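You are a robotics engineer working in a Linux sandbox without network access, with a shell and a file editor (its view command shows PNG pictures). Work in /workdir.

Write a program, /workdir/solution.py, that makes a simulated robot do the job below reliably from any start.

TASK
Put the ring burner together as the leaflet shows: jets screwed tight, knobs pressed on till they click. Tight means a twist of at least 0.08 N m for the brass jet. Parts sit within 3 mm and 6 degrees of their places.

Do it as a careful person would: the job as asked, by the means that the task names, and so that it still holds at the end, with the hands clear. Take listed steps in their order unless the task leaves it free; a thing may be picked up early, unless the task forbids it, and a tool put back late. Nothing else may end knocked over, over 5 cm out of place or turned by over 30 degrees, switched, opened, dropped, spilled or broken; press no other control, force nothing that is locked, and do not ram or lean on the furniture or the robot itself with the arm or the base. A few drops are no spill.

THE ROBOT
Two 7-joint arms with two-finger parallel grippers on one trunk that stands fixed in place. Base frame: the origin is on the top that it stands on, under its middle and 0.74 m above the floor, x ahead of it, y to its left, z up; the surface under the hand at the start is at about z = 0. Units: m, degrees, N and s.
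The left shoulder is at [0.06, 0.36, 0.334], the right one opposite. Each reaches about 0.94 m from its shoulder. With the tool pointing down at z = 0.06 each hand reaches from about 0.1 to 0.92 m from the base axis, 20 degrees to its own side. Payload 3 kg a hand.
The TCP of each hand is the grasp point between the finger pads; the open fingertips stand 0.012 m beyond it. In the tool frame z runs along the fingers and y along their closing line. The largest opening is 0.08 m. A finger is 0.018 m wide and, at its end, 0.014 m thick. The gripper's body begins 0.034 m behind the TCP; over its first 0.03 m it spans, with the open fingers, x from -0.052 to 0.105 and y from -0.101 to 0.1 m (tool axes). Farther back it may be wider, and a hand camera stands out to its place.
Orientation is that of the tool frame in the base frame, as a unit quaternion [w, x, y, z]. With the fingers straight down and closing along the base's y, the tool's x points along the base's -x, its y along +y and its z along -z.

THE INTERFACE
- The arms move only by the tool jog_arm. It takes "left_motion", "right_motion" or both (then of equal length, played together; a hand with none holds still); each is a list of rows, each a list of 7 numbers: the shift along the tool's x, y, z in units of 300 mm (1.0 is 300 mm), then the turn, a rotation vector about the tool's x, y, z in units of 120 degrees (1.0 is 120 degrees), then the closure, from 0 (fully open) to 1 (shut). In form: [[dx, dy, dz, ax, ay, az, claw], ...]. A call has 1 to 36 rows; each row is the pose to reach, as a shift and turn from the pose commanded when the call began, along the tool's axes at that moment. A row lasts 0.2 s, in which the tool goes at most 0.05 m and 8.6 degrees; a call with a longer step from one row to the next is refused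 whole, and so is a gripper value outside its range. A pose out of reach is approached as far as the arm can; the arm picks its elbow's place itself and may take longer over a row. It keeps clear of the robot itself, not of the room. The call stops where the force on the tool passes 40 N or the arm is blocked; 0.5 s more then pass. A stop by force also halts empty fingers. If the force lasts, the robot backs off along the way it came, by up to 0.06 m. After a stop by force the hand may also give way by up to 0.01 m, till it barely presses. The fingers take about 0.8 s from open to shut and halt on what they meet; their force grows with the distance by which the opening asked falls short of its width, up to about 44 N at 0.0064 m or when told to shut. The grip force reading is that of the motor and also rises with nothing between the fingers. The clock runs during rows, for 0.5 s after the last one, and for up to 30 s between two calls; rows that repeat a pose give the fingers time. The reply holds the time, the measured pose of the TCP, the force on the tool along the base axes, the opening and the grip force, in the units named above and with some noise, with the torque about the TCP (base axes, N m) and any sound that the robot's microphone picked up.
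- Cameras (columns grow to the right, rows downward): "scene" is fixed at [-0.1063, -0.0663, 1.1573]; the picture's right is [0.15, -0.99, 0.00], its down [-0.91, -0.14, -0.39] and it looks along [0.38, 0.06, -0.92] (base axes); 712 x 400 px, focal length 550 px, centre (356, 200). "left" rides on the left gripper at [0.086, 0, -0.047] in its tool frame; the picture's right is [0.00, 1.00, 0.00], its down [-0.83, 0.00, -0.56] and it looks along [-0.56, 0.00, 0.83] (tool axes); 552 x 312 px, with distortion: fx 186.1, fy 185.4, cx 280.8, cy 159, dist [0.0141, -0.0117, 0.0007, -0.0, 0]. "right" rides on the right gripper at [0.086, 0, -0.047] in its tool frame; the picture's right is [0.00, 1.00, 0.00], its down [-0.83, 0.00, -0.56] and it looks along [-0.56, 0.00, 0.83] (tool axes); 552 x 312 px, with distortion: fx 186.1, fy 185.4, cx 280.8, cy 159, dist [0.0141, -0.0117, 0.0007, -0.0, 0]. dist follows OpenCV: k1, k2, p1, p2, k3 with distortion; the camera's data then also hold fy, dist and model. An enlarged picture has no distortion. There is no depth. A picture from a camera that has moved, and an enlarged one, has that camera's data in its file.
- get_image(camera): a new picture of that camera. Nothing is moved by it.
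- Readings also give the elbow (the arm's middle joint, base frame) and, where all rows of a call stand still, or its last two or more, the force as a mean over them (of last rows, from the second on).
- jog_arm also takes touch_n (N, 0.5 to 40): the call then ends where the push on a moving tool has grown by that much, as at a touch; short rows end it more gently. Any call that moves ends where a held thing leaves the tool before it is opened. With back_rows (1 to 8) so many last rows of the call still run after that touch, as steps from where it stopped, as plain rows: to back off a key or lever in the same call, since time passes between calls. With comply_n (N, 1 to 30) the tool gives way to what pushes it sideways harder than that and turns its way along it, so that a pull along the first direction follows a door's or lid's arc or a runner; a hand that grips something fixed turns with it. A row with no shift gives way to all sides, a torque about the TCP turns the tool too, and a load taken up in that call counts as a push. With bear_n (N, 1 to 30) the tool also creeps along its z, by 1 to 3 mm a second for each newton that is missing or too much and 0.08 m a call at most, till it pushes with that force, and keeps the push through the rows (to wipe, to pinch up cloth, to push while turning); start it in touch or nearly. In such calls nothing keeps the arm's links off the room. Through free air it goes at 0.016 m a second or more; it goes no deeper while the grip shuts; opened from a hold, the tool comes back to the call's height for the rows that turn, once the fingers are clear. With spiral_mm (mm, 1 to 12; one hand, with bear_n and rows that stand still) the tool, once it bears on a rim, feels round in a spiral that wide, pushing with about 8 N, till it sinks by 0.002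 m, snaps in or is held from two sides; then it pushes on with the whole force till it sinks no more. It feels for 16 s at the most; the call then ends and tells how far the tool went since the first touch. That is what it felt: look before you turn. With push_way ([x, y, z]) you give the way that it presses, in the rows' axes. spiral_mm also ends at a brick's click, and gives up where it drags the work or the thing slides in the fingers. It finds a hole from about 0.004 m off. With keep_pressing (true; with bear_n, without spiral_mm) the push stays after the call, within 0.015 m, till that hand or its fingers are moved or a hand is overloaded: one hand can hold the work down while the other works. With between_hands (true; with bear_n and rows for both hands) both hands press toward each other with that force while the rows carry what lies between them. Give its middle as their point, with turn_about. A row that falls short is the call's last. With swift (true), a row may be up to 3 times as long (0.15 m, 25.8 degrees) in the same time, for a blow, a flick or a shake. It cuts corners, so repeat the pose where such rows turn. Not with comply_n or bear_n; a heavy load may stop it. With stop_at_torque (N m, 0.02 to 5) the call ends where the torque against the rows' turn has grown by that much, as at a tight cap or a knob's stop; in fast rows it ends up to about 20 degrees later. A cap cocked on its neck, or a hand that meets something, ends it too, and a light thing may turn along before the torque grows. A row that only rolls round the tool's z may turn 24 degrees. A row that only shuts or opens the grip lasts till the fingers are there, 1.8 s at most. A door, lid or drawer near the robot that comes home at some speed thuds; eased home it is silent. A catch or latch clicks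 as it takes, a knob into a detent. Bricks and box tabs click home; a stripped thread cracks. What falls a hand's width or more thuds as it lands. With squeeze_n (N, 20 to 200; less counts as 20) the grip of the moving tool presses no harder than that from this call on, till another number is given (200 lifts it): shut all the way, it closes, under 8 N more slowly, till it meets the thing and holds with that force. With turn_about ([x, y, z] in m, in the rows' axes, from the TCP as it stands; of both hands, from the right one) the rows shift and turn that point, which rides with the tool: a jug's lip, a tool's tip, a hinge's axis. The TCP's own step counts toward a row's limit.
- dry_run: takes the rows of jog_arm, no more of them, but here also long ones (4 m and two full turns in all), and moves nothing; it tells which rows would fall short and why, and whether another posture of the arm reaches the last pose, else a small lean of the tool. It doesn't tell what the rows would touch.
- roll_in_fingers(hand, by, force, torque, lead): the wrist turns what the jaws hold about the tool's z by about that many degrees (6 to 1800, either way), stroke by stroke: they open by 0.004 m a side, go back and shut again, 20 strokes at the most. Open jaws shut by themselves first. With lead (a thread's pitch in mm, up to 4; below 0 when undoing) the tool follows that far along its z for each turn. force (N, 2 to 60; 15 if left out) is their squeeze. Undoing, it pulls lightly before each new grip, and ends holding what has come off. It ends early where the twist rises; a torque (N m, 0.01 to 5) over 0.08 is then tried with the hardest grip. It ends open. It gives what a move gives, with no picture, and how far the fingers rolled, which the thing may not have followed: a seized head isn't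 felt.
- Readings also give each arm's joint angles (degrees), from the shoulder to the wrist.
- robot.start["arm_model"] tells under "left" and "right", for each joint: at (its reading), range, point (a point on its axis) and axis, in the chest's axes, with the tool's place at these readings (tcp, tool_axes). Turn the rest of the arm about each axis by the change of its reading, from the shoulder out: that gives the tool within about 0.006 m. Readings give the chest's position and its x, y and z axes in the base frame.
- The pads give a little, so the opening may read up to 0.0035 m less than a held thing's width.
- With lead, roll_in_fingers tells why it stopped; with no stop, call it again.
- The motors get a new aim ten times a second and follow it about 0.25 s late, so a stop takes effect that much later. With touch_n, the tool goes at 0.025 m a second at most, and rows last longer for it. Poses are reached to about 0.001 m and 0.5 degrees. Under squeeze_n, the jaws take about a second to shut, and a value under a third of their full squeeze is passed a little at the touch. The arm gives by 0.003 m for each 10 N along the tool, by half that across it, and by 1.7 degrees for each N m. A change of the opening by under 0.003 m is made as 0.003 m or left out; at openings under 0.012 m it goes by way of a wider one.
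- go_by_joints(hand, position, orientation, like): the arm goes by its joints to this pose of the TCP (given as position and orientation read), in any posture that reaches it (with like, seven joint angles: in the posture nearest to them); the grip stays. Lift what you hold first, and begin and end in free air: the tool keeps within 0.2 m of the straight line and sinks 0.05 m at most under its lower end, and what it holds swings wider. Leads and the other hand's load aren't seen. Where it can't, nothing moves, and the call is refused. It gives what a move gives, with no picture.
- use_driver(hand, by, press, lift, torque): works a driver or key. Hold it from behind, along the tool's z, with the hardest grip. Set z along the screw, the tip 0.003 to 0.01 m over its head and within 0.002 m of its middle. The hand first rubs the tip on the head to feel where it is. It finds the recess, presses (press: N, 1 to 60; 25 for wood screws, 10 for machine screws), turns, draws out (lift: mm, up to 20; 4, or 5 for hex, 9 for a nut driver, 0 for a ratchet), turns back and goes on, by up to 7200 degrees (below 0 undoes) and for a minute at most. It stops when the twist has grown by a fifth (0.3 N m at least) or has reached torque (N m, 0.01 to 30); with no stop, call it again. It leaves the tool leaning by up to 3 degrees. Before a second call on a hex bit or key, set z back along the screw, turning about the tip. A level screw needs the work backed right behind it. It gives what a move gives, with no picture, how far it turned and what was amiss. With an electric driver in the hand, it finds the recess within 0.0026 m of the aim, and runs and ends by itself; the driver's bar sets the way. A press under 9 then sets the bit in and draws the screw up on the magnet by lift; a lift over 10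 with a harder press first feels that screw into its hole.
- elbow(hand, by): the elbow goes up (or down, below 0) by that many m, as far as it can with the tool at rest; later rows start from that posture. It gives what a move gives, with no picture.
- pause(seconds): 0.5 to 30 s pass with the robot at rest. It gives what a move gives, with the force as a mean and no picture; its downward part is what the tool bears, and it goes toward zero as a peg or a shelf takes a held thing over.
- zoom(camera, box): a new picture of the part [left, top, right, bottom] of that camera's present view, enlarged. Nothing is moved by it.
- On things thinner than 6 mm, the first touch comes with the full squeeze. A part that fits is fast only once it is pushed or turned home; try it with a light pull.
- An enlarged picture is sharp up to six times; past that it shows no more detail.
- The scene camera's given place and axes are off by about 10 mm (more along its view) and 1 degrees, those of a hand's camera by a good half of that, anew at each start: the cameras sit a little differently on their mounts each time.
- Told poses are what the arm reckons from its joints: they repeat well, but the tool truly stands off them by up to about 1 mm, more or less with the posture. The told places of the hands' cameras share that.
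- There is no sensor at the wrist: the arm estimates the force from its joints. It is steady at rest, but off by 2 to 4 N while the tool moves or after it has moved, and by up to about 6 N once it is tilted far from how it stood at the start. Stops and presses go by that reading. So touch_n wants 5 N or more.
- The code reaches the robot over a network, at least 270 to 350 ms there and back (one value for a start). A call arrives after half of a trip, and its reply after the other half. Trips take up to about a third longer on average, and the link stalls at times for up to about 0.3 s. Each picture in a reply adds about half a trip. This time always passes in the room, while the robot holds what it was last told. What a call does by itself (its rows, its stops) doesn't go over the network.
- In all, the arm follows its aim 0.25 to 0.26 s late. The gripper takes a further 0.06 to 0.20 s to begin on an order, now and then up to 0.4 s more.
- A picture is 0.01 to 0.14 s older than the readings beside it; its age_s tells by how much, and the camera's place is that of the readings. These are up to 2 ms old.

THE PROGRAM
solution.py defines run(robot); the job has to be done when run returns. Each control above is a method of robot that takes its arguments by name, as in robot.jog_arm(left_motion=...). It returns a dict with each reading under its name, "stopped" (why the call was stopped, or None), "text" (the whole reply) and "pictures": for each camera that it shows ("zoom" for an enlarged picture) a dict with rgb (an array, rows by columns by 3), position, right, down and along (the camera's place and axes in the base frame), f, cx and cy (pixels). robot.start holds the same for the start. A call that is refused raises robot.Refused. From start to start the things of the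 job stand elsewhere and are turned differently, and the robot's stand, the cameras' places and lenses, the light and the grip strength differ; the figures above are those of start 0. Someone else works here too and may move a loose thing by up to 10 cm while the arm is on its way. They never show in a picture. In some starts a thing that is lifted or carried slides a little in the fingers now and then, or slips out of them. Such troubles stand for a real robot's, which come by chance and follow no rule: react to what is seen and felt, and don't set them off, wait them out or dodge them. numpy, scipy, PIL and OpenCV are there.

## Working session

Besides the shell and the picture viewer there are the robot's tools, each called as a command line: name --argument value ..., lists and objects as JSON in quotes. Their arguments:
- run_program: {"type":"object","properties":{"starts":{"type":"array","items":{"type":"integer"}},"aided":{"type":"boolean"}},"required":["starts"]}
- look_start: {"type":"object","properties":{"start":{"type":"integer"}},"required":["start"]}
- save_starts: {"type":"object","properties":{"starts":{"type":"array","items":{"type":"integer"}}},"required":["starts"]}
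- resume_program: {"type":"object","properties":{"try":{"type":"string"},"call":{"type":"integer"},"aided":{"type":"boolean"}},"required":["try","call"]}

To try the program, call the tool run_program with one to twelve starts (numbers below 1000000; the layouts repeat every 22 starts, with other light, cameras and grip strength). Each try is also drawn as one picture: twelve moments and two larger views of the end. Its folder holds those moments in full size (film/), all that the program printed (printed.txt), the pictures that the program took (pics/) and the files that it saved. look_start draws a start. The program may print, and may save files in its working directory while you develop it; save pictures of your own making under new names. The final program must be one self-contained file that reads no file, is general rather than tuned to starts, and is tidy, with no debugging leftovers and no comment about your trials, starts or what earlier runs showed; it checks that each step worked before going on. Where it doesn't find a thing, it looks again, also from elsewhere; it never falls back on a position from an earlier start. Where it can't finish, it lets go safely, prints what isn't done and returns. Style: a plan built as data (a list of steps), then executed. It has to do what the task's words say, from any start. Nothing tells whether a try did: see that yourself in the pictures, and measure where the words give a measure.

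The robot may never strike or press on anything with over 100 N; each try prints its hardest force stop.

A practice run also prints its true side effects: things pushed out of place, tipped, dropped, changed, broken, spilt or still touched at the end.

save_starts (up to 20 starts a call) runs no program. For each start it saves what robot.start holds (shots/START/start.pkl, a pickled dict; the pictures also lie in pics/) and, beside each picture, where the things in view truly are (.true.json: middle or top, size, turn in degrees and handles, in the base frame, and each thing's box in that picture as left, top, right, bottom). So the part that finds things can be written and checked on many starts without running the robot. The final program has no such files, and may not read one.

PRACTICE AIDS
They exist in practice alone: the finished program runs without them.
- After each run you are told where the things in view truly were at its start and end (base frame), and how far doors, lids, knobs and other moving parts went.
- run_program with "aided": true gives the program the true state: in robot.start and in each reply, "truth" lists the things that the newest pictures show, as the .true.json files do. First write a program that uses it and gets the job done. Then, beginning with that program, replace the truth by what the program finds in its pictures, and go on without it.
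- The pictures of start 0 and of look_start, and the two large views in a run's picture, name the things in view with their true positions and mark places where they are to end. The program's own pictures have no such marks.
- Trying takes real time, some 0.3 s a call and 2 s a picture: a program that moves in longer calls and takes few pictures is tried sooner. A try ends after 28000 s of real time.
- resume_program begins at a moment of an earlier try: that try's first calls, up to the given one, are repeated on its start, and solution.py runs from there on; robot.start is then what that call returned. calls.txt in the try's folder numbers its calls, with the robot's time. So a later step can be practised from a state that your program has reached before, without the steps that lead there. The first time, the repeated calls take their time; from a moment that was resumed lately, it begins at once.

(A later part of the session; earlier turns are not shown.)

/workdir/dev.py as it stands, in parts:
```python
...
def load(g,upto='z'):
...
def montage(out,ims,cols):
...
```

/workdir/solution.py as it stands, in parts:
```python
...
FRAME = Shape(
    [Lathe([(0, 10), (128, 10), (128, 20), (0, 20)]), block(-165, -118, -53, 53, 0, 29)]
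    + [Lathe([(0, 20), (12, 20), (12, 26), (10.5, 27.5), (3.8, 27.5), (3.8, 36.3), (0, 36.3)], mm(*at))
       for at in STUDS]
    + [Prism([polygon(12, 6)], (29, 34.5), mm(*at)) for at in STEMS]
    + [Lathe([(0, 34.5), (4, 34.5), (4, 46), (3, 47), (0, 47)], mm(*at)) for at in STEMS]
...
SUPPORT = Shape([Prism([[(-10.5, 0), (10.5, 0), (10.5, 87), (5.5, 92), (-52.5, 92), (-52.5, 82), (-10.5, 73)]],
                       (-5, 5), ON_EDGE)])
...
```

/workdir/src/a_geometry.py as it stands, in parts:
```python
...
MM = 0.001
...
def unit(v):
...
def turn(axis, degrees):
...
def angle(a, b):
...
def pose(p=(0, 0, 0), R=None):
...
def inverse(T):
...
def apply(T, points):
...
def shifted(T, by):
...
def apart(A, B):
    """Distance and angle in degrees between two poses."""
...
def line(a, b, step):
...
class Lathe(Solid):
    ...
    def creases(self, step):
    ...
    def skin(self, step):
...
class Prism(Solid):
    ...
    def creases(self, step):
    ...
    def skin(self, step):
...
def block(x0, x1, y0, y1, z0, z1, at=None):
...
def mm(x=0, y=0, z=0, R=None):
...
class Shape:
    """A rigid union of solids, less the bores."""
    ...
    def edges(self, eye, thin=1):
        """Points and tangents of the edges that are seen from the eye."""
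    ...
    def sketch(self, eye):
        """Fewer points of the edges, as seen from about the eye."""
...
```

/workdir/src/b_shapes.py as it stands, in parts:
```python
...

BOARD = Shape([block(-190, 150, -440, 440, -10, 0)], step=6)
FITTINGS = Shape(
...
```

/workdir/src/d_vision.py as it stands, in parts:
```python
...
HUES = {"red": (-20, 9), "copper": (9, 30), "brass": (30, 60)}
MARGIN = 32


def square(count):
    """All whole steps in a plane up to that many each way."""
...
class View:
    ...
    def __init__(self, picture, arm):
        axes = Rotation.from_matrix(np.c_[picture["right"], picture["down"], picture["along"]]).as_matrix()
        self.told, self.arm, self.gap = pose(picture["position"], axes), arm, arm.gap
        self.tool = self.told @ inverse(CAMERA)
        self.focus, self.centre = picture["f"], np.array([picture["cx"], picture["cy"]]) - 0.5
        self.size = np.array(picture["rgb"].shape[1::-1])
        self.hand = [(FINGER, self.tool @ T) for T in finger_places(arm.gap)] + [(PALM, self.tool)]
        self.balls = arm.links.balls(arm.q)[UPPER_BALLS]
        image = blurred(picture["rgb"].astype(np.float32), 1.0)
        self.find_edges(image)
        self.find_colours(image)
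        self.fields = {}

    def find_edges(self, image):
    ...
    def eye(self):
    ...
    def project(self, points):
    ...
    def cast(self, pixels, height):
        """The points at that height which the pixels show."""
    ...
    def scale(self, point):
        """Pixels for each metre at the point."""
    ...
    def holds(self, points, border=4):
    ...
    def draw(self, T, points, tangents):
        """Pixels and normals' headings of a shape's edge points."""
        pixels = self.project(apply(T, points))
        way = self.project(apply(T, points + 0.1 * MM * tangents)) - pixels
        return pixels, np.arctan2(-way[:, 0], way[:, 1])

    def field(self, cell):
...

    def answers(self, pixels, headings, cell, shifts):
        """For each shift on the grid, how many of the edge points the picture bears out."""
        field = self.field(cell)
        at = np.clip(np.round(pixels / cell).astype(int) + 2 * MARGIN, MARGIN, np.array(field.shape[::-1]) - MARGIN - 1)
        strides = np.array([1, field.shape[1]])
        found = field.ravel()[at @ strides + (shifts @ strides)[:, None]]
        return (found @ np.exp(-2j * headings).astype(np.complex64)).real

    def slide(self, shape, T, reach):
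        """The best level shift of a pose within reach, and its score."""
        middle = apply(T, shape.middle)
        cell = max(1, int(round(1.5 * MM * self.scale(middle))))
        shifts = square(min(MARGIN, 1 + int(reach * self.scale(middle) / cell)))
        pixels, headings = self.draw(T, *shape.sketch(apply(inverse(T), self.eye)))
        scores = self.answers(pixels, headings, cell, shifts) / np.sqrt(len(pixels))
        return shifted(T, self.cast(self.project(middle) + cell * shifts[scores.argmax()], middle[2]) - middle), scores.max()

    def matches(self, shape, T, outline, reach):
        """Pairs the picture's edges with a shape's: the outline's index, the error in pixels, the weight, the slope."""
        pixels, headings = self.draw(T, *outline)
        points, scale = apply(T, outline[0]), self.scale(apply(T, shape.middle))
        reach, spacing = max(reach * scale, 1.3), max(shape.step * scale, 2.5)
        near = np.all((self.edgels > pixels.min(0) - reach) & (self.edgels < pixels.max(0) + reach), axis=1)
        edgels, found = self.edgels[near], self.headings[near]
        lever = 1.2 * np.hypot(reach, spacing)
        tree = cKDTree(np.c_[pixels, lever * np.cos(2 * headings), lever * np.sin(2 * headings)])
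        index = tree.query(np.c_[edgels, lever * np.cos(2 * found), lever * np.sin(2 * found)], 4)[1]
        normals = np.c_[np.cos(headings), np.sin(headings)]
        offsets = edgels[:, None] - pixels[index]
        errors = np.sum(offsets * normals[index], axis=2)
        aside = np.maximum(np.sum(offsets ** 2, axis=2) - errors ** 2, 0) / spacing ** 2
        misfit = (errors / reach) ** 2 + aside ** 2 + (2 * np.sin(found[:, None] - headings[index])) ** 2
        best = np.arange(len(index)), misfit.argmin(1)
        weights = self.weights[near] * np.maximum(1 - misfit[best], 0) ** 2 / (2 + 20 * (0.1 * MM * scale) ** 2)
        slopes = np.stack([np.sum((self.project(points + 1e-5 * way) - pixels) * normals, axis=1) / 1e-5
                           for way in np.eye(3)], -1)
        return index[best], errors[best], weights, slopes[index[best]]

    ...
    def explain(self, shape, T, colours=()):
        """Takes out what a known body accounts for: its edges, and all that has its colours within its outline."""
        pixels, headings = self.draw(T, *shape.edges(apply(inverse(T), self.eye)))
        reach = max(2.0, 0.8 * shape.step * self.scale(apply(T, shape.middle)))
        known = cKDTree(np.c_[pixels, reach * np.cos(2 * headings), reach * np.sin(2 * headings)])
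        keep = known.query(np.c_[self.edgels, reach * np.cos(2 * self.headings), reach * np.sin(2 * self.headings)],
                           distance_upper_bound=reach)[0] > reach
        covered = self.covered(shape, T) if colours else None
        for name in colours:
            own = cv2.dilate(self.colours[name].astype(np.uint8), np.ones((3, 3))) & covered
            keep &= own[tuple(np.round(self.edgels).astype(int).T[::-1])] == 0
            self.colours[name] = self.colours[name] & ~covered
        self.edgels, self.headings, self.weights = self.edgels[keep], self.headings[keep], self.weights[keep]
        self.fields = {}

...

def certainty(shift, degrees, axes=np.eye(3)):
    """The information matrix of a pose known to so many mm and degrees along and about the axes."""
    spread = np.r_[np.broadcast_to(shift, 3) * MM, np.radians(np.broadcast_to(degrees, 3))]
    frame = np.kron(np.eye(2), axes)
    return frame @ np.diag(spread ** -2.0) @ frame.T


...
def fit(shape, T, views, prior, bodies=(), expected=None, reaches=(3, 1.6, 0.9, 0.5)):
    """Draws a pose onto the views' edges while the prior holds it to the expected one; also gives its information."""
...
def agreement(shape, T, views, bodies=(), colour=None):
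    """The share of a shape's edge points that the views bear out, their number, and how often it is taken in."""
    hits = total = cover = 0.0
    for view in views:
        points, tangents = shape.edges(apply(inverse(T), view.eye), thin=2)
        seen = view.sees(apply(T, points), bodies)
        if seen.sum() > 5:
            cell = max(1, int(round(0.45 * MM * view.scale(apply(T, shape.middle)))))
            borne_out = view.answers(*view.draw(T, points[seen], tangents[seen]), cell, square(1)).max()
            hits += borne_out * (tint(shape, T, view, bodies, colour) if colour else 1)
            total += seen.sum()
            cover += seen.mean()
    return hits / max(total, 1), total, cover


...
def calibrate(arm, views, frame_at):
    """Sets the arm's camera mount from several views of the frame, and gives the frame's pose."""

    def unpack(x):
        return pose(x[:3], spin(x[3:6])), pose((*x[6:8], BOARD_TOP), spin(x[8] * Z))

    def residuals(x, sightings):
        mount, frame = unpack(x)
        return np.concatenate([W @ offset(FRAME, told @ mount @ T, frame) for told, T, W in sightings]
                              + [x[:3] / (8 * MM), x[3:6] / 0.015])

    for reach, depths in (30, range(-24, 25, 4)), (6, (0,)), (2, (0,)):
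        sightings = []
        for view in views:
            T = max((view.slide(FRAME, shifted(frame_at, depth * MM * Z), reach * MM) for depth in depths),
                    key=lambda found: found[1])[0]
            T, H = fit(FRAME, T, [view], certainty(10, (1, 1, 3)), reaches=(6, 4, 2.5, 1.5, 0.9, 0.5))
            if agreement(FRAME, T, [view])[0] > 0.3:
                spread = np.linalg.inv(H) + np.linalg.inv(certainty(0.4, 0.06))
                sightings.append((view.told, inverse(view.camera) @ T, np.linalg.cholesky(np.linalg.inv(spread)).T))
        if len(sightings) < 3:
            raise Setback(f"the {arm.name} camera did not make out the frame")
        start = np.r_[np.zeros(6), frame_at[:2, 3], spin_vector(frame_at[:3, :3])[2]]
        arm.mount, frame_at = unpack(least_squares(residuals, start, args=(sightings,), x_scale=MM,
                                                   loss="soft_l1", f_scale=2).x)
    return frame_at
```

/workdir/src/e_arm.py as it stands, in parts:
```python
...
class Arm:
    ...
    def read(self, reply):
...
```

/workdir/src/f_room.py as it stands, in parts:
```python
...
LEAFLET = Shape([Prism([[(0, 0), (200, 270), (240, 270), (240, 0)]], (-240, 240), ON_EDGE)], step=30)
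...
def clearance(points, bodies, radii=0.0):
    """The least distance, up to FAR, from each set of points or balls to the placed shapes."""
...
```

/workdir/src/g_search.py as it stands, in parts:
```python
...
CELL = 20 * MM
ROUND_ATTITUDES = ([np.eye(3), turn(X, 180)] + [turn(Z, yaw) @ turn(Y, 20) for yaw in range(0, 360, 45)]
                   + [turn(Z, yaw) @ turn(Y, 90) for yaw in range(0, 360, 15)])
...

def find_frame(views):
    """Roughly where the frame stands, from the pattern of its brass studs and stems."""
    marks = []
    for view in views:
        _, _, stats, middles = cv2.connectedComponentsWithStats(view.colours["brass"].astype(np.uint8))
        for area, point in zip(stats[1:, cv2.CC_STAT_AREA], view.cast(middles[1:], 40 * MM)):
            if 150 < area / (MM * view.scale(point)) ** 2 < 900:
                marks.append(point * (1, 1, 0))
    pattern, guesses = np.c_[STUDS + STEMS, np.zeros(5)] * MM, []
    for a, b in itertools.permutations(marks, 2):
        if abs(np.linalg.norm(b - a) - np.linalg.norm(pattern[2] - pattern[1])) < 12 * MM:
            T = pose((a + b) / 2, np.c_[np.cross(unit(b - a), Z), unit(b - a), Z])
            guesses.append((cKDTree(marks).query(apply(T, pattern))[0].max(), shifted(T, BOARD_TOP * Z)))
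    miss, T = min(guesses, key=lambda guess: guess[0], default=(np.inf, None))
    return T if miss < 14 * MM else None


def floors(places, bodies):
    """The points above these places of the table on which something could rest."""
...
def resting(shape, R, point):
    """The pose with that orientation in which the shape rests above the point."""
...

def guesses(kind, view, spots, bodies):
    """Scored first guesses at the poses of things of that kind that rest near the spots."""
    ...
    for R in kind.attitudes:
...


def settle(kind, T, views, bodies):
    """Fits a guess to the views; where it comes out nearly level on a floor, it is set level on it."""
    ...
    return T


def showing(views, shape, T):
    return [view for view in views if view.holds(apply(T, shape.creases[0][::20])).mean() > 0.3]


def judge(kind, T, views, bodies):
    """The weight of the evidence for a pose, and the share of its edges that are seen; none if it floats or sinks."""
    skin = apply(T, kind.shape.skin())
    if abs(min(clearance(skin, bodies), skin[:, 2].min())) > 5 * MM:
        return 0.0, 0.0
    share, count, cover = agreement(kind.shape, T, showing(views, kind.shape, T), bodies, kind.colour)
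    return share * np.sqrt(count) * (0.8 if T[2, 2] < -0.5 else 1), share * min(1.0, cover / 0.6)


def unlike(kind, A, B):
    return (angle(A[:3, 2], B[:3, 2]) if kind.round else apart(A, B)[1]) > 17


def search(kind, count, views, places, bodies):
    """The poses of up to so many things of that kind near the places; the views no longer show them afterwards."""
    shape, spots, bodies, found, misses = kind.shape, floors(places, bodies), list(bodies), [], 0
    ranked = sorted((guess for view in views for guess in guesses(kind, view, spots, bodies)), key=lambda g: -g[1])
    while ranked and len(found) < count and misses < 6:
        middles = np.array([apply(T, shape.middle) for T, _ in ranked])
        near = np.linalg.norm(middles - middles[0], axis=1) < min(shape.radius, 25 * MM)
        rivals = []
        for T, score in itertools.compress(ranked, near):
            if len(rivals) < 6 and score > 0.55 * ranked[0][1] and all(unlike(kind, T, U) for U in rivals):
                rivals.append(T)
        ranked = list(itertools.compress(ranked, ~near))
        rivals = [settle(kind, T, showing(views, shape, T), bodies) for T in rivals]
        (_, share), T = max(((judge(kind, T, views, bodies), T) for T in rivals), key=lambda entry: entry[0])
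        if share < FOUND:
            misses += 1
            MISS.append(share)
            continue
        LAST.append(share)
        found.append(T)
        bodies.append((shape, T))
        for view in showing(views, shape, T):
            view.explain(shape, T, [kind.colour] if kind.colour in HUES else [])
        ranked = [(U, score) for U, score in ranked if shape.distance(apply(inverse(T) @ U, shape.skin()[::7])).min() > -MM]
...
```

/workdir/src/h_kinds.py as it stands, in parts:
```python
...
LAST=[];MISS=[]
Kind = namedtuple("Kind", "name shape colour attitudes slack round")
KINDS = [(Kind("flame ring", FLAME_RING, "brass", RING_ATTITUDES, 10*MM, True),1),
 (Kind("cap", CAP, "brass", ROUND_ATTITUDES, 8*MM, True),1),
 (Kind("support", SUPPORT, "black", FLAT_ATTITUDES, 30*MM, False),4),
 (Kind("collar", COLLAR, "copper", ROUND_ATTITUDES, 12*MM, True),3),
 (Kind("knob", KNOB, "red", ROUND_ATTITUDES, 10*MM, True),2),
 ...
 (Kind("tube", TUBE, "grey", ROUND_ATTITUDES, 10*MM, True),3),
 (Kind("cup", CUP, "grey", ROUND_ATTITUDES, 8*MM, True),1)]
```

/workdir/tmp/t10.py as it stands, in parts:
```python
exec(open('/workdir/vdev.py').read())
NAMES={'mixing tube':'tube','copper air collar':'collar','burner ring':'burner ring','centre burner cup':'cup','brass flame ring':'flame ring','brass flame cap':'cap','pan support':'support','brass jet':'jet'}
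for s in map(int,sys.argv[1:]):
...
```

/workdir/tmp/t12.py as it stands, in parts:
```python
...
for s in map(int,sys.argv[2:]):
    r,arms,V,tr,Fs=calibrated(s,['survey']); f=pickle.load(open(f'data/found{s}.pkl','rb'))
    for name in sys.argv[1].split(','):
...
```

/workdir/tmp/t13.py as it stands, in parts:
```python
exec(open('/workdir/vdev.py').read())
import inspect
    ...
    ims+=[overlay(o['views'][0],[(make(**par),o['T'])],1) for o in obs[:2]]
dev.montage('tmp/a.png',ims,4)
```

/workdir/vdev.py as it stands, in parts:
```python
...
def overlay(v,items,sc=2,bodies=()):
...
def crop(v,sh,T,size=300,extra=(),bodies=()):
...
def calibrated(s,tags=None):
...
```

```bash
cd /workdir && python - <<'E'
s=open('src/d_vision.py').read()
i=s.index("    def slide(self");j=s.index("    def matches")
s=s[:i]+s[j:]
s=s.replace('''def certainty(shift''','''def slide(shape, T, views, reach):
    """The level shift of a pose within reach that the views bear out best, and its score."""
    middle, count = apply(T, shape.middle), 0
    shifts = np.insert(square(int(reach / GRID) + 1) * GRID, 2, 0, axis=1)
    scores = np.zeros(len(shifts))
    for view in views:
        cell = max(1, int(round(GRID * view.scale(middle))))
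        pixels, headings = view.draw(T, *shape.sketch(apply(inverse(T), view.eye)))
        steps = np.clip(np.round((view.project(middle + shifts) - view.project(middle)) / cell), -MARGIN, MARGIN)
        scores += view.answers(pixels, headings, cell, steps.astype(int))
        count += len(pixels)
    return shifted(T, shifts[scores.argmax()]), scores.max() / np.sqrt(count)


def certainty(shift''')
s=s.replace("MARGIN = 32\n","MARGIN = 32\nGRID = 1.5 * MM\n")
s=s.replace("view.slide(FRAME, shifted(frame_at, depth * MM * Z), reach * MM)","slide(FRAME, shifted(frame_at, depth * MM * Z), [view], reach * MM)")
open('src/d_vision.py','w').write(s)
s=open('src/g_search.py').read()
i=s.index('def guesses(');j=s.index('def settle')
s=s[:i]+'''def guesses(kind, views, spots):
    """Scored first guesses at the poses of things of that kind that rest near the spots."""
    shape, hints = kind.shape, [view.hints(kind.colour) for view in views]
    probes = shape.skin()[::len(shape.skin()) // 40]
    for R in kind.attitudes:
        rest = resting(shape, R, np.zeros(3))
        shown, hinted = np.zeros((2, len(spots), len(views)), bool)
        for index, (view, away) in enumerate(zip(views, hints)):
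            near = view.holds(spots, -shape.radius * view.scale(view.cast(view.centre, 0)))
            points = spots[near, None] + apply(rest, probes)
            inside = view.holds(points)
            columns, rows = np.moveaxis(np.clip(view.project(points), 0, view.size - 1).astype(int), -1, 0)
            close = away[rows, columns] < 0.7 * CELL * view.focus / np.linalg.norm(points - view.eye, axis=-1)
            shown[near, index] = inside.mean(1) > 0.4
            hinted[near, index] = shown[near, index] & ((close & inside).sum(1) > 0.8 * inside.sum(1))
        for index in np.flatnonzero(hinted.sum(1) > 0.4 * shown.sum(1)):
            yield slide(shape, shifted(rest, spots[index]), itertools.compress(views, hinted[index]), 0.55 * CELL)


'''+s[j:]
s=s.replace('''    shape, spots, bodies, found, misses = kind.shape, floors(places, bodies), list(bodies), [], 0
    ranked = sorted((guess for view in views for guess in guesses(kind, view, spots, bodies)), key=lambda g: -g[1])
''','''    shape, bodies, found, misses = kind.shape, list(bodies), [], 0
    spots = np.vstack([floors(places + step, bodies) - (*step, 0) for step in CELL * np.vstack([np.eye(3), -np.eye(3)])[:5, :2]])
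    ranked = sorted(guesses(kind, views, np.unique(spots.round(4), axis=0)), key=lambda guess: -guess[1])
''')
open('src/g_search.py','w').write(s)
E
(python tmp/t10.py 0 20 9 > tmp/o1 2>&1 &  python tmp/t10.py 14 19 2 > tmp/o2 2>&1; wait); python tmp/sumfound.py
```

```text
0  support 3/4 0.53 1.8mm t0/0 | 0.51 1.7mm t0/0 | 0.28 15.6mm t17/0 next 0.11 62s
0  collar 3/3 0.50 2.5mm t9/25 | 0.46 0.9mm t23/22 | 0.32 4.0mm t15/0 next 0.00 12s
0  tube 3/3 0.43 0.9mm t0/0 | 0.52 4.1mm t91/90 | 0.49 0.6mm t0/0 next 0.00 33s
20  support 3/4 0.49 2.1mm t0/0 | 0.38 2.4mm t0/0 | 0.34 2.4mm t3/0 next 0.24 30s
20  knob 2/2 0.62 ?[ 0.142 -0.036  0.01 ] t0 | 0.43 ?[ 0.176 -0.183  0.016] t25 next 0.00 8s
20  jet 2/3 0.37 ?[ 0.33  -0.217  0.022] t94 | 0.30 ?[ 0.472 -0.191  0.025] t22 next 0.09 17s
9  support 4/4 0.44 0.7mm t0/0 | 0.45 0.7mm t0/0 | 0.31 4.9mm t3/0 | 0.32 0.6mm t0/0 next 0.00 33s
14  support 4/4 0.47 2.3mm t0/0 | 0.30 4.6mm t0/0 | 0.48 2.2mm t0/0 | 0.39 2.1mm t0/0 next 0.00 55s
14  collar 3/3 0.57 1.0mm t0/0 | 0.56 1.6mm t23/24 | 0.35 0.8mm t9/0 next 0.00 9s
14  knob 2/2 0.42 ?[ 0.196 -0.535  0.02 ] t0 | 0.45 ?[ 0.172 -0.285  0.015] t19 next 0.00 8s
14  jet 1/3 0.33 ?[ 0.456 -0.456  0.018] t90 next 0.19 20s
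19  collar 3/3 0.52 8.7mm t13/0 | 0.55 1.8mm t0/0 | 0.56 1.1mm t0/0 next 0.00 9s
19  jet 3/3 0.44 ?[ 0.389 -0.131  0.015] t92 | 0.33 4.9mm t90/90 | 0.38 ?[ 0.47  -0.154  0.016] t91 next 0.00 9s
19  tube 3/3 0.49 0.7mm t0/0 | 0.26 ?[0.295 0.249 0.049] t15 | 0.45 1.4mm t0/0 next 0.00 28s
19  cup 1/1 0.62 2.8mm t13/0 next 0.00 47s
2  cap 0/1  next 0.23 10s
2  support 4/4 0.50 1.4mm t0/0 | 0.45 1.5mm t0/0 | 0.25 9.5mm t0/0 | 0.49 1.6mm t0/0 next 0.20 42s
2  knob 2/2 0.51 ?[ 0.173 -0.489  0.015] t21 | 0.55 ?[ 0.178 -0.584  0.017] t25 next 0.00 9s
flame ring [0.54, 0.56, 0.56, 0.62] [0.0, 0.0, 0.0]
cap [0.31, 0.33, 0.44, 0.5] [0.0, 0.0, 0.23]
support [0.25, 0.28, 0.3, 0.31] [0.11, 0.2, 0.24]
collar [0.32, 0.35, 0.36, 0.41] [0.0, 0.0, 0.0]
knob [0.42, 0.43, 0.45, 0.46] [0.0, 0.0, 0.0]
jet [0.28, 0.3, 0.33, 0.33] [0.0, 0.09, 0.19]
burner ring [0.42, 0.45, 0.48, 0.5] [0.0, 0.0, 0.0]
tube [0.26, 0.38, 0.43, 0.44] [0.0, 0.0, 0.23]
cup [0.35, 0.41, 0.46, 0.46] [0.0, 0.0, 0.0]
927
```

```bash
cd /workdir && cat > tmp/t14.py <<'E'
exec(open('/workdir/vdev.py').read())
K={k.name:k for k,n in KINDS}; ims=[]
NAMES={'mixing tube':'tube','copper air collar':'collar','burner ring':'burner ring','centre burner cup':'cup','brass flame ring':'flame ring','brass flame cap':'cap','pan support':'support','brass jet':'jet'}
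def edgeimg(v):
    w=types.SimpleNamespace(**v.__dict__); im=(v.rgb*0.6).astype(np.uint8)
    c,r=np.round(v.edgels).astype(int).T; im[r,c]=np.c_[v.weights*255,v.weights*60,v.weights*255].astype(np.uint8); return im
for s,name in [(2,'cap'),(19,'tube'),(19,'collar'),(19,'cup'),(0,'support'),(14,'jet')]:
    r,arms,V,tr,Fs=calibrated(s,['survey']); f=pickle.load(open(f'data/found{s}.pkl','rb')); sh=K[name].shape
    tt=[x for x in tr if NAMES.get(x['name'])==name]
    def err(x): return min([np.linalg.norm(apply(T,sh.middle)-x['centre']) for T in f[name]],default=1)
    x=max(tt,key=err); T=pose(np.array(x['centre'])-sh.middle)
    vs=[v for v in V if v.holds(apply(T,sh.skin()[::10])).mean()>0.4]
    print(s,name,x['centre'],x['tilt'],[(v.arm.name[0],np.round(agreement(sh,T,[v],[],K[name].colour),2).tolist()) for v in vs])
    row=[]
    for v in vs[:3]:
        row.append(crop(v,sh,T,260,[(sh,U,(0,255,255)) for U in f[name]])); o=v.rgb; v.rgb=edgeimg(v); row.append(crop(v,sh,shifted(T,0),260)); v.rgb=o
    ims+=row+[np.zeros((260,260,3),np.uint8)]*(6-len(row))
dev.montage('tmp/a.png',ims,6)
E
python tmp/t14.py
```

```text
2 cap [0.49, -0.045, 0.019] 0 [('l', [0.33, 135.0, 1.0]), ('r', [0.26, 88.0, 0.65])]
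19 tube [0.145, 0.44, 0.032] 0 [('l', [0.47, 274.0, 1.0]), ('l', [0.54, 102.0, 0.39])]
19 collar [0.283, 0.495, 0.019] 0 [('l', [0.62, 106.0, 0.71]), ('l', [0.54, 150.0, 1.0]), ('l', [0.66, 106.0, 0.71]), ('l', [0.59, 137.0, 0.91])]
19 cup [0.295, 0.255, 0.019] 0 [('l', [0.51, 140.0, 0.45]), ('l', [0.56, 311.0, 1.0]), ('l', [0.57, 311.0, 1.0])]
0 support [0.27, -0.444, 0.056] 0 [('r', [0.2, 163.0, 1.0]), ('r', [0.21, 112.0, 0.69])]
14 jet [0.351, -0.407, 0.018] 90 [('r', [0.09, 30.0, 0.34]), ('r', [0.1, 36.0, 0.4]), ('r', [0.09, 78.0, 1.0]), ('r', [0.11, 78.0, 1.0]), ('r', [0.12, 78.0, 1.0]), ('r', [0.06, 78.0, 1.0]), ('r', [0.18, 94.0, 1.0]), ('r', [0.11, 94.0, 1.0])]
```

View /workdir/tmp/a.png

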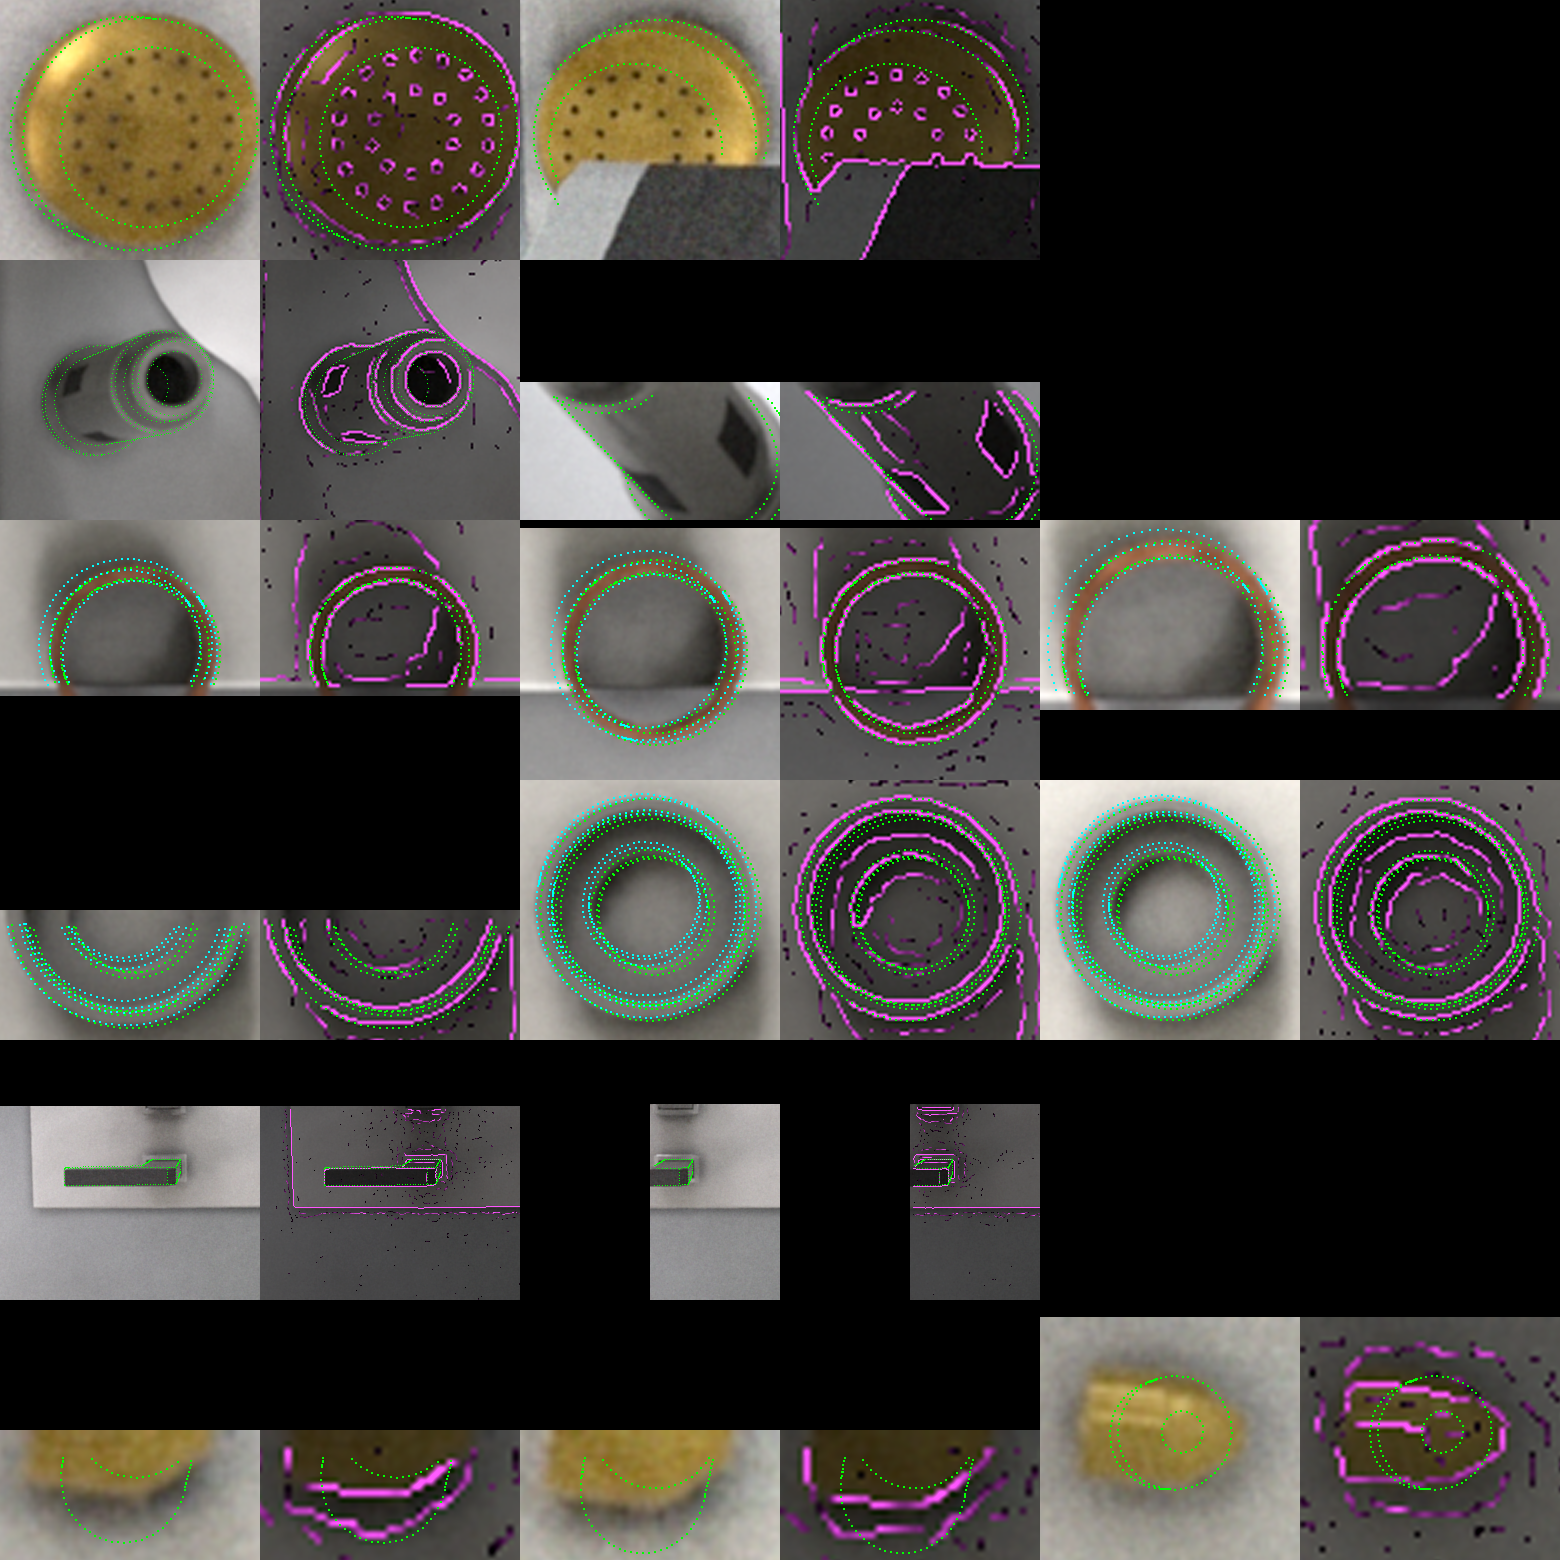

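```bash
cd /workdir && python - <<'E'
s=open('src/d_vision.py').read()
s=s.replace("self.find_edges(image)","self.find_edges(2.2 * image - 1.2 * image.mean(2, keepdims=True))")
s=s.replace('''        """Pixels and normals' headings of a shape's edge points."""
        pixels = self.project(apply(T, points))
        way = self.project(apply(T, points + 0.1 * MM * tangents)) - pixels
        return pixels, np.arctan2(-way[:, 0], way[:, 1])
''','''        """Pixels, normals' headings and foreshortening of a shape's edge points."""
        points, tangents = apply(T, points), tangents @ T[:3, :3].T
        pixels = self.project(points)
        way = self.project(points + 0.1 * MM * tangents) - pixels
        along = np.sum(tangents * unit(points - self.eye), axis=1)
        return pixels, np.arctan2(-way[:, 0], way[:, 1]), np.sqrt(np.maximum(1 - along ** 2, 0))
''')
s=s.replace("def answers(self, pixels, headings, cell, shifts):","def answers(self, pixels, headings, lengths, cell, shifts):")
s=s.replace("found @ np.exp(-2j * headings).astype(np.complex64)","found @ (lengths * np.exp(-2j * headings)).astype(np.complex64)")
s=s.replace("pixels, headings = self.draw(T, *outline)","pixels, headings, _ = self.draw(T, *outline)")
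s=s.replace("pixels, headings = self.draw(T, *shape.edges(","pixels, headings, _ = self.draw(T, *shape.edges(")
s=s.replace("pixels, headings = view.draw(T, *shape.sketch(","pixels, headings, lengths = view.draw(T, *shape.sketch(")
s=s.replace("view.answers(pixels, headings, cell, steps.astype(int))\n        count += len(pixels)","view.answers(pixels, headings, lengths, cell, steps.astype(int))\n        count += lengths.sum()")
s=s.replace('''            borne_out = view.answers(*view.draw(T, points[seen], tangents[seen]), cell, square(1)).max()
''','''            pixels, headings, lengths = view.draw(T, points[seen], tangents[seen])
            borne_out = view.answers(pixels, headings, lengths, cell, square(1)).max()
''').replace("total += seen.sum()","total += lengths.sum()")
open('src/d_vision.py','w').write(s)

s=open('src/g_search.py').read()
i=s.index('ROUND_ATT');j=s.index('def find_frame')
s=s[:i]+'''# A way of resting: the orientation, how many degrees the tilt may be off it, and how much to believe in it.
Attitude = namedtuple("Attitude", "R play belief")
LEVEL, OVERTURNED = Attitude(np.eye(3), 0.3, 1.0), Attitude(turn(Y, 180), 3, 0.75)


def attitudes(R, step, play, belief):
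    return [Attitude(turn(Z, yaw) @ R, play, belief) for yaw in range(0, 360, step)]


SMALL_ATTITUDES = [LEVEL, OVERTURNED] + attitudes(turn(Y, 20), 45, 8, 0.87) + attitudes(turn(Y, 90), 15, 4, 1.0)
RING_ATTITUDES = [LEVEL, OVERTURNED] + attitudes(turn(Y, 6), 90, 4, 0.9)
FLAT_ATTITUDES = [a for roll in (0, 90, -90) for a in attitudes(turn(X, roll), 12, 2, 0.8 if roll else 1.0)]


'''+s[j:]
s=s.replace('''    for R in kind.attitudes:
        rest = resting(shape, R, np.zeros(3))''','''    for attitude in kind.attitudes:
        rest = resting(shape, attitude.R, np.zeros(3))''')
s=s.replace('''        for index in np.flatnonzero(hinted.sum(1) > 0.4 * shown.sum(1)):
            yield slide(shape, shifted(rest, spots[index]), itertools.compress(views, hinted[index]), 0.55 * CELL)
''','''        for index in np.flatnonzero(hinted.sum(1) > 0.3 * shown.sum(1)):
            T, score = slide(shape, shifted(rest, spots[index]), itertools.compress(views, hinted[index]), 0.55 * CELL)
            yield Guess(score * attitude.belief, T, attitude)
''')
s=s.replace('LEVEL, OVERTURNED = ','Guess = namedtuple("Guess", "score T attitude")\nLEVEL, OVERTURNED = ')
i=s.index('def settle')
s=s[:i]+'''def showing(views, shape, T):
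    return [view for view in views if view.holds(apply(T, shape.creases[0][::20])).mean() > 0.3]


def headroom(shape, T, bodies):
    """How far a pose floats above what could carry it; below zero where it sinks in."""
    skin = apply(T, shape.skin())
    return min(clearance(skin, bodies), skin[:, 2].min())


def settle(kind, guess, views, bodies):
    """Fits a guess to the views, resting on something; gives the fitted guess and the share of its edges seen."""
    shape, play, views = kind.shape, guess.attitude.play, showing(views, kind.shape, guess.T)
    T = fit(shape, guess.T, views, certainty((8, 8, 0.5 + 0.3 * play), (play, play, 10)), bodies)[0]
    if play > 1:
        T = fit(shape, shifted(T, -headroom(shape, T, bodies) * Z), views, certainty((8, 8, 0.5), (play, play, 10)),
                bodies, reaches=(1.6, 0.9, 0.5))[0]
    share, count, cover = agreement(shape, T, views, bodies, kind.colour)
    share *= abs(headroom(shape, T, bodies)) < 4 * MM
    return Guess(share * np.sqrt(count) * guess.attitude.belief, T, guess.attitude), share * min(1.0, cover / 0.6)


def unlike(kind, A, B):
    return (angle(A[:3, 2], B[:3, 2]) if kind.round else apart(A, B)[1]) > 17


def search(kind, count, views, places, bodies):
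    """The poses of up to so many things of that kind near the places; the views no longer show them afterwards."""
    shape, bodies, found, misses = kind.shape, list(bodies), [], 0
    spots = np.vstack([floors(places + step, bodies) - (*step, 0) for step in CELL * square(1)[[1, 3, 4, 5, 7]]])
    ranked = sorted(guesses(kind, views, np.unique(spots.round(4), axis=0)), key=lambda guess: -guess.score)
    while ranked and len(found) < count and misses < 6:
        middles = np.array([apply(guess.T, shape.middle) for guess in ranked])
        near = np.linalg.norm(middles - middles[0], axis=1) < min(shape.radius, 25 * MM)
        rivals = []
        for guess in itertools.compress(ranked, near):
            if (len(rivals) < 6 and guess.score > 0.6 * ranked[0].score
                    and all(unlike(kind, guess.T, rival.T) for rival in rivals)):
                rivals.append(guess)
        ranked = list(itertools.compress(ranked, ~near))
        best, share = max((settle(kind, rival, views, bodies) for rival in rivals), key=lambda pair: pair[0].score)
        if share < (0.3 if kind.colour == "grey" else 0.18):
            misses += 1
            MISS.append(share)
            continue
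        LAST.append(share)
        found.append(best.T)
        bodies.append((shape, best.T))
        for view in showing(views, shape, best.T):
            view.explain(shape, best.T, {"grey": ["black"], "black": []}.get(kind.colour, [kind.colour]))
        ranked = [guess for guess in ranked if clearance(apply(guess.T, shape.skin()[::7]), bodies[-1:]) > 0]
    return found
'''
open('src/g_search.py','w').write(s)
s=open('src/h_kinds.py').read().replace('ROUND_ATT','SMALL_ATT')
l=' (Kind("support", SUPPORT, "black", FLAT_ATTITUDES, 30*MM, False),4),\n'
s=s.replace(l,'').replace('8*MM, True),1)]','8*MM, True),1),\n'+l+']')
open('src/h_kinds.py','w').write(s)
E
(python tmp/t10.py 0 20 9 > tmp/o1 2>&1 &  python tmp/t10.py 14 19 2 > tmp/o2 2>&1; wait); python tmp/sumfound.py
```

```text
0  collar 3/3 0.52 2.5mm t170/25 | 0.49 0.8mm t23/22 | 0.33 0.4mm t0/0 next 0.00 14s
20  knob 2/2 0.62 ?[ 0.142 -0.036  0.01 ] t0 | 0.42 ?[ 0.176 -0.183  0.016] t25 next 0.00 12s
20  jet 2/3 0.59 ?[ 0.33  -0.217  0.019] t93 | 0.40 ?[ 0.469 -0.19   0.019] t89 next 0.13 16s
14  knob 2/2 0.49 ?[ 0.196 -0.535  0.02 ] t0 | 0.51 ?[ 0.172 -0.285  0.015] t19 next 0.00 8s
19  collar 3/3 0.65 9.7mm t0/0 | 0.67 1.3mm t0/0 | 0.62 1.7mm t0/0 next 0.00 12s
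19  jet 3/3 0.51 ?[ 0.389 -0.13   0.018] t102 | 0.41 1.8mm t94/90 | 0.42 ?[ 0.469 -0.155  0.018] t90 next 0.00 13s
2  knob 2/2 0.53 ?[ 0.173 -0.489  0.015] t21 | 0.55 ?[ 0.178 -0.584  0.016] t25 next 0.00 8s
2  tube 3/3 0.41 2.1mm t0/0 | 0.34 10.8mm t0/0 | 0.35 0.7mm t0/0 next 0.00 46s
2  support 4/4 0.53 2.1mm t2/0 | 0.48 1.7mm t2/0 | 0.45 5.2mm t5/0 | 0.60 1.6mm t0/0 next 0.00 14s
flame ring [0.55, 0.62, 0.64, 0.64] [0.0, 0.0, 0.0]
cap [0.32, 0.38, 0.38, 0.46] [0.0, 0.0, 0.0]
collar [0.33, 0.44, 0.44, 0.49] [0.0, 0.0, 0.0]
knob [0.42, 0.49, 0.51, 0.51] [0.0, 0.0, 0.0]
jet [0.32, 0.37, 0.4, 0.41] [0.0, 0.0, 0.13]
burner ring [0.38, 0.42, 0.46, 0.49] [0.0, 0.0, 0.0]
tube [0.34, 0.35, 0.37, 0.4] [0.0, 0.0, 0.27]
cup [0.31, 0.37, 0.44, 0.45] [0.0, 0.0, 0.0]
support [0.26, 0.31, 0.35, 0.39] [0.0, 0.0, 0.0]
874
```

```bash
cd /workdir && python - <<'E'
s=open('src/g_search.py').read()
s=s.replace("    return (angle(A[:3, 2], B[:3, 2]) if kind.round else apart(A, B)[1]) > 17","    return (angle(A[:3, 2], B[:3, 2]) if kind.round else apart(A, B)[1]) > 17 or abs(A[2, 3] - B[2, 3]) > 6 * MM")
s=s.replace("len(rivals) < 6","len(rivals) < 7")
open('src/g_search.py','w').write(s)
s=open('src/b_shapes.py').read()
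s=s.replace("BOARD = Shape([block(-190, 150, -440, 440, -10, 0)], step=6)","BOARD = Shape([block(-190, 150, -440, 440, -10, 0), block(-189, 149, -439, 439, -50, -1)], step=6)")
open('src/b_shapes.py','w').write(s)
E
cat > tmp/t15.py <<'E'
exec(open('/workdir/vdev.py').read())
s=int(sys.argv[1]); r,arms,V,tr,Fs=calibrated(s,['survey']); f=pickle.load(open(f'data/found{s}.pkl','rb')); K={k.name:k for k,n in KINDS}
F=Fs['left']; c=apply(F,np.array(eval(sys.argv[2]))*MM)
items=[(K[n].shape,T) for n in f for T in f[n]]+[(LEAFLET,F@mm(145,0,-10),(255,0,0))]
dev.montage('tmp/a.png',[overlay(v,items,1) for v in V if v.holds(c,-20)][:6],3)
E
python tmp/t15.py 20 "(100,-190,0)"
```

```text
(no output)
```

View /workdir/tmp/a.png

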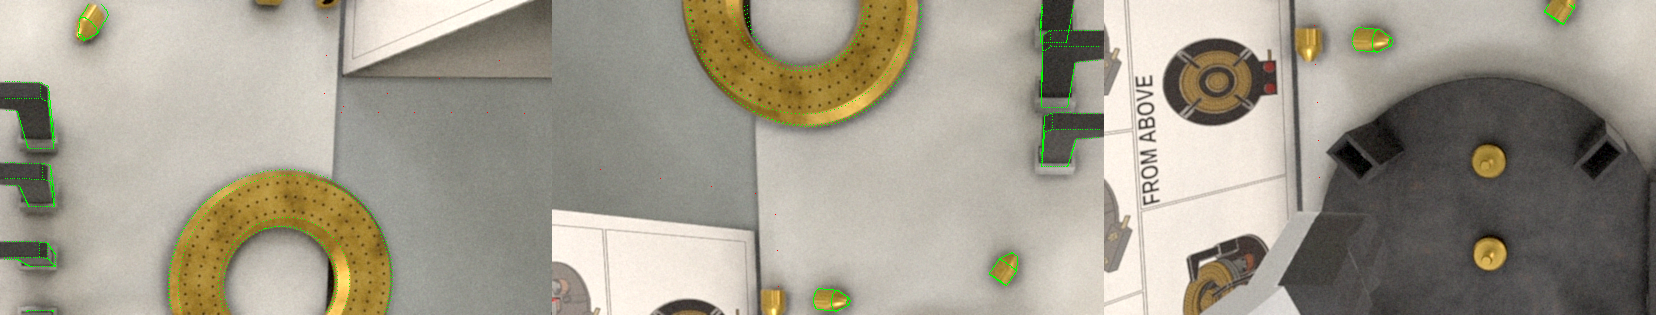

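```bash
cd /workdir && cat > tmp/t16.py <<'E'
exec(open('/workdir/vdev.py').read())
for s in (0,5,13,19,20):
    r,arms,V,tr,Fs=calibrated(s,['survey']); out=[]
    def score(a,b):
        P,Tn=line(np.array(a)*MM,np.array(b)*MM,3*MM); tot=0
        for v in V:
            F=Fs[v.arm.name]; m=v.holds(apply(F,P))
            if m.sum()>3: tot+=v.answers(*v.draw(F,P[m],Tn[m]),1,square(0))[0]
        return tot
    for side in(-1,1):
        res=sorted([(round(score((x,side*w,-10),(x+150*np.cos(np.radians(a)),side*w,-10+150*np.sin(np.radians(a))))),x,w,a) for x in range(146,170,3) for w in range(196,230,2) for a in range(44,66,2)],reverse=True)
        out.append(res[:3])
    print(s,out)
E
python tmp/t16.py
```

```text
0 [[(56, 155, 210, 60), (55, 158, 210, 62), (52, 158, 210, 60)], [(48, 158, 202, 62), (46, 155, 202, 60), (45, 161, 202, 64)]]
5 [[(66, 155, 202, 60), (64, 155, 210, 60), (60, 158, 202, 62)], [(57, 155, 210, 60), (55, 158, 210, 62), (54, 155, 210, 58)]]
13 [[(59, 161, 202, 64), (59, 158, 202, 62), (59, 155, 202, 60)], [(48, 152, 202, 60), (47, 155, 210, 60), (47, 152, 210, 58)]]
19 [[(56, 152, 210, 60), (56, 152, 202, 60), (55, 152, 200, 60)], [(40, 155, 210, 62), (39, 155, 210, 60), (37, 152, 210, 60)]]
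20 [[(57, 155, 212, 60), (55, 158, 212, 62), (50, 152, 212, 58)], [(55, 155, 202, 60), (54, 158, 202, 62), (52, 161, 202, 64)]]
```

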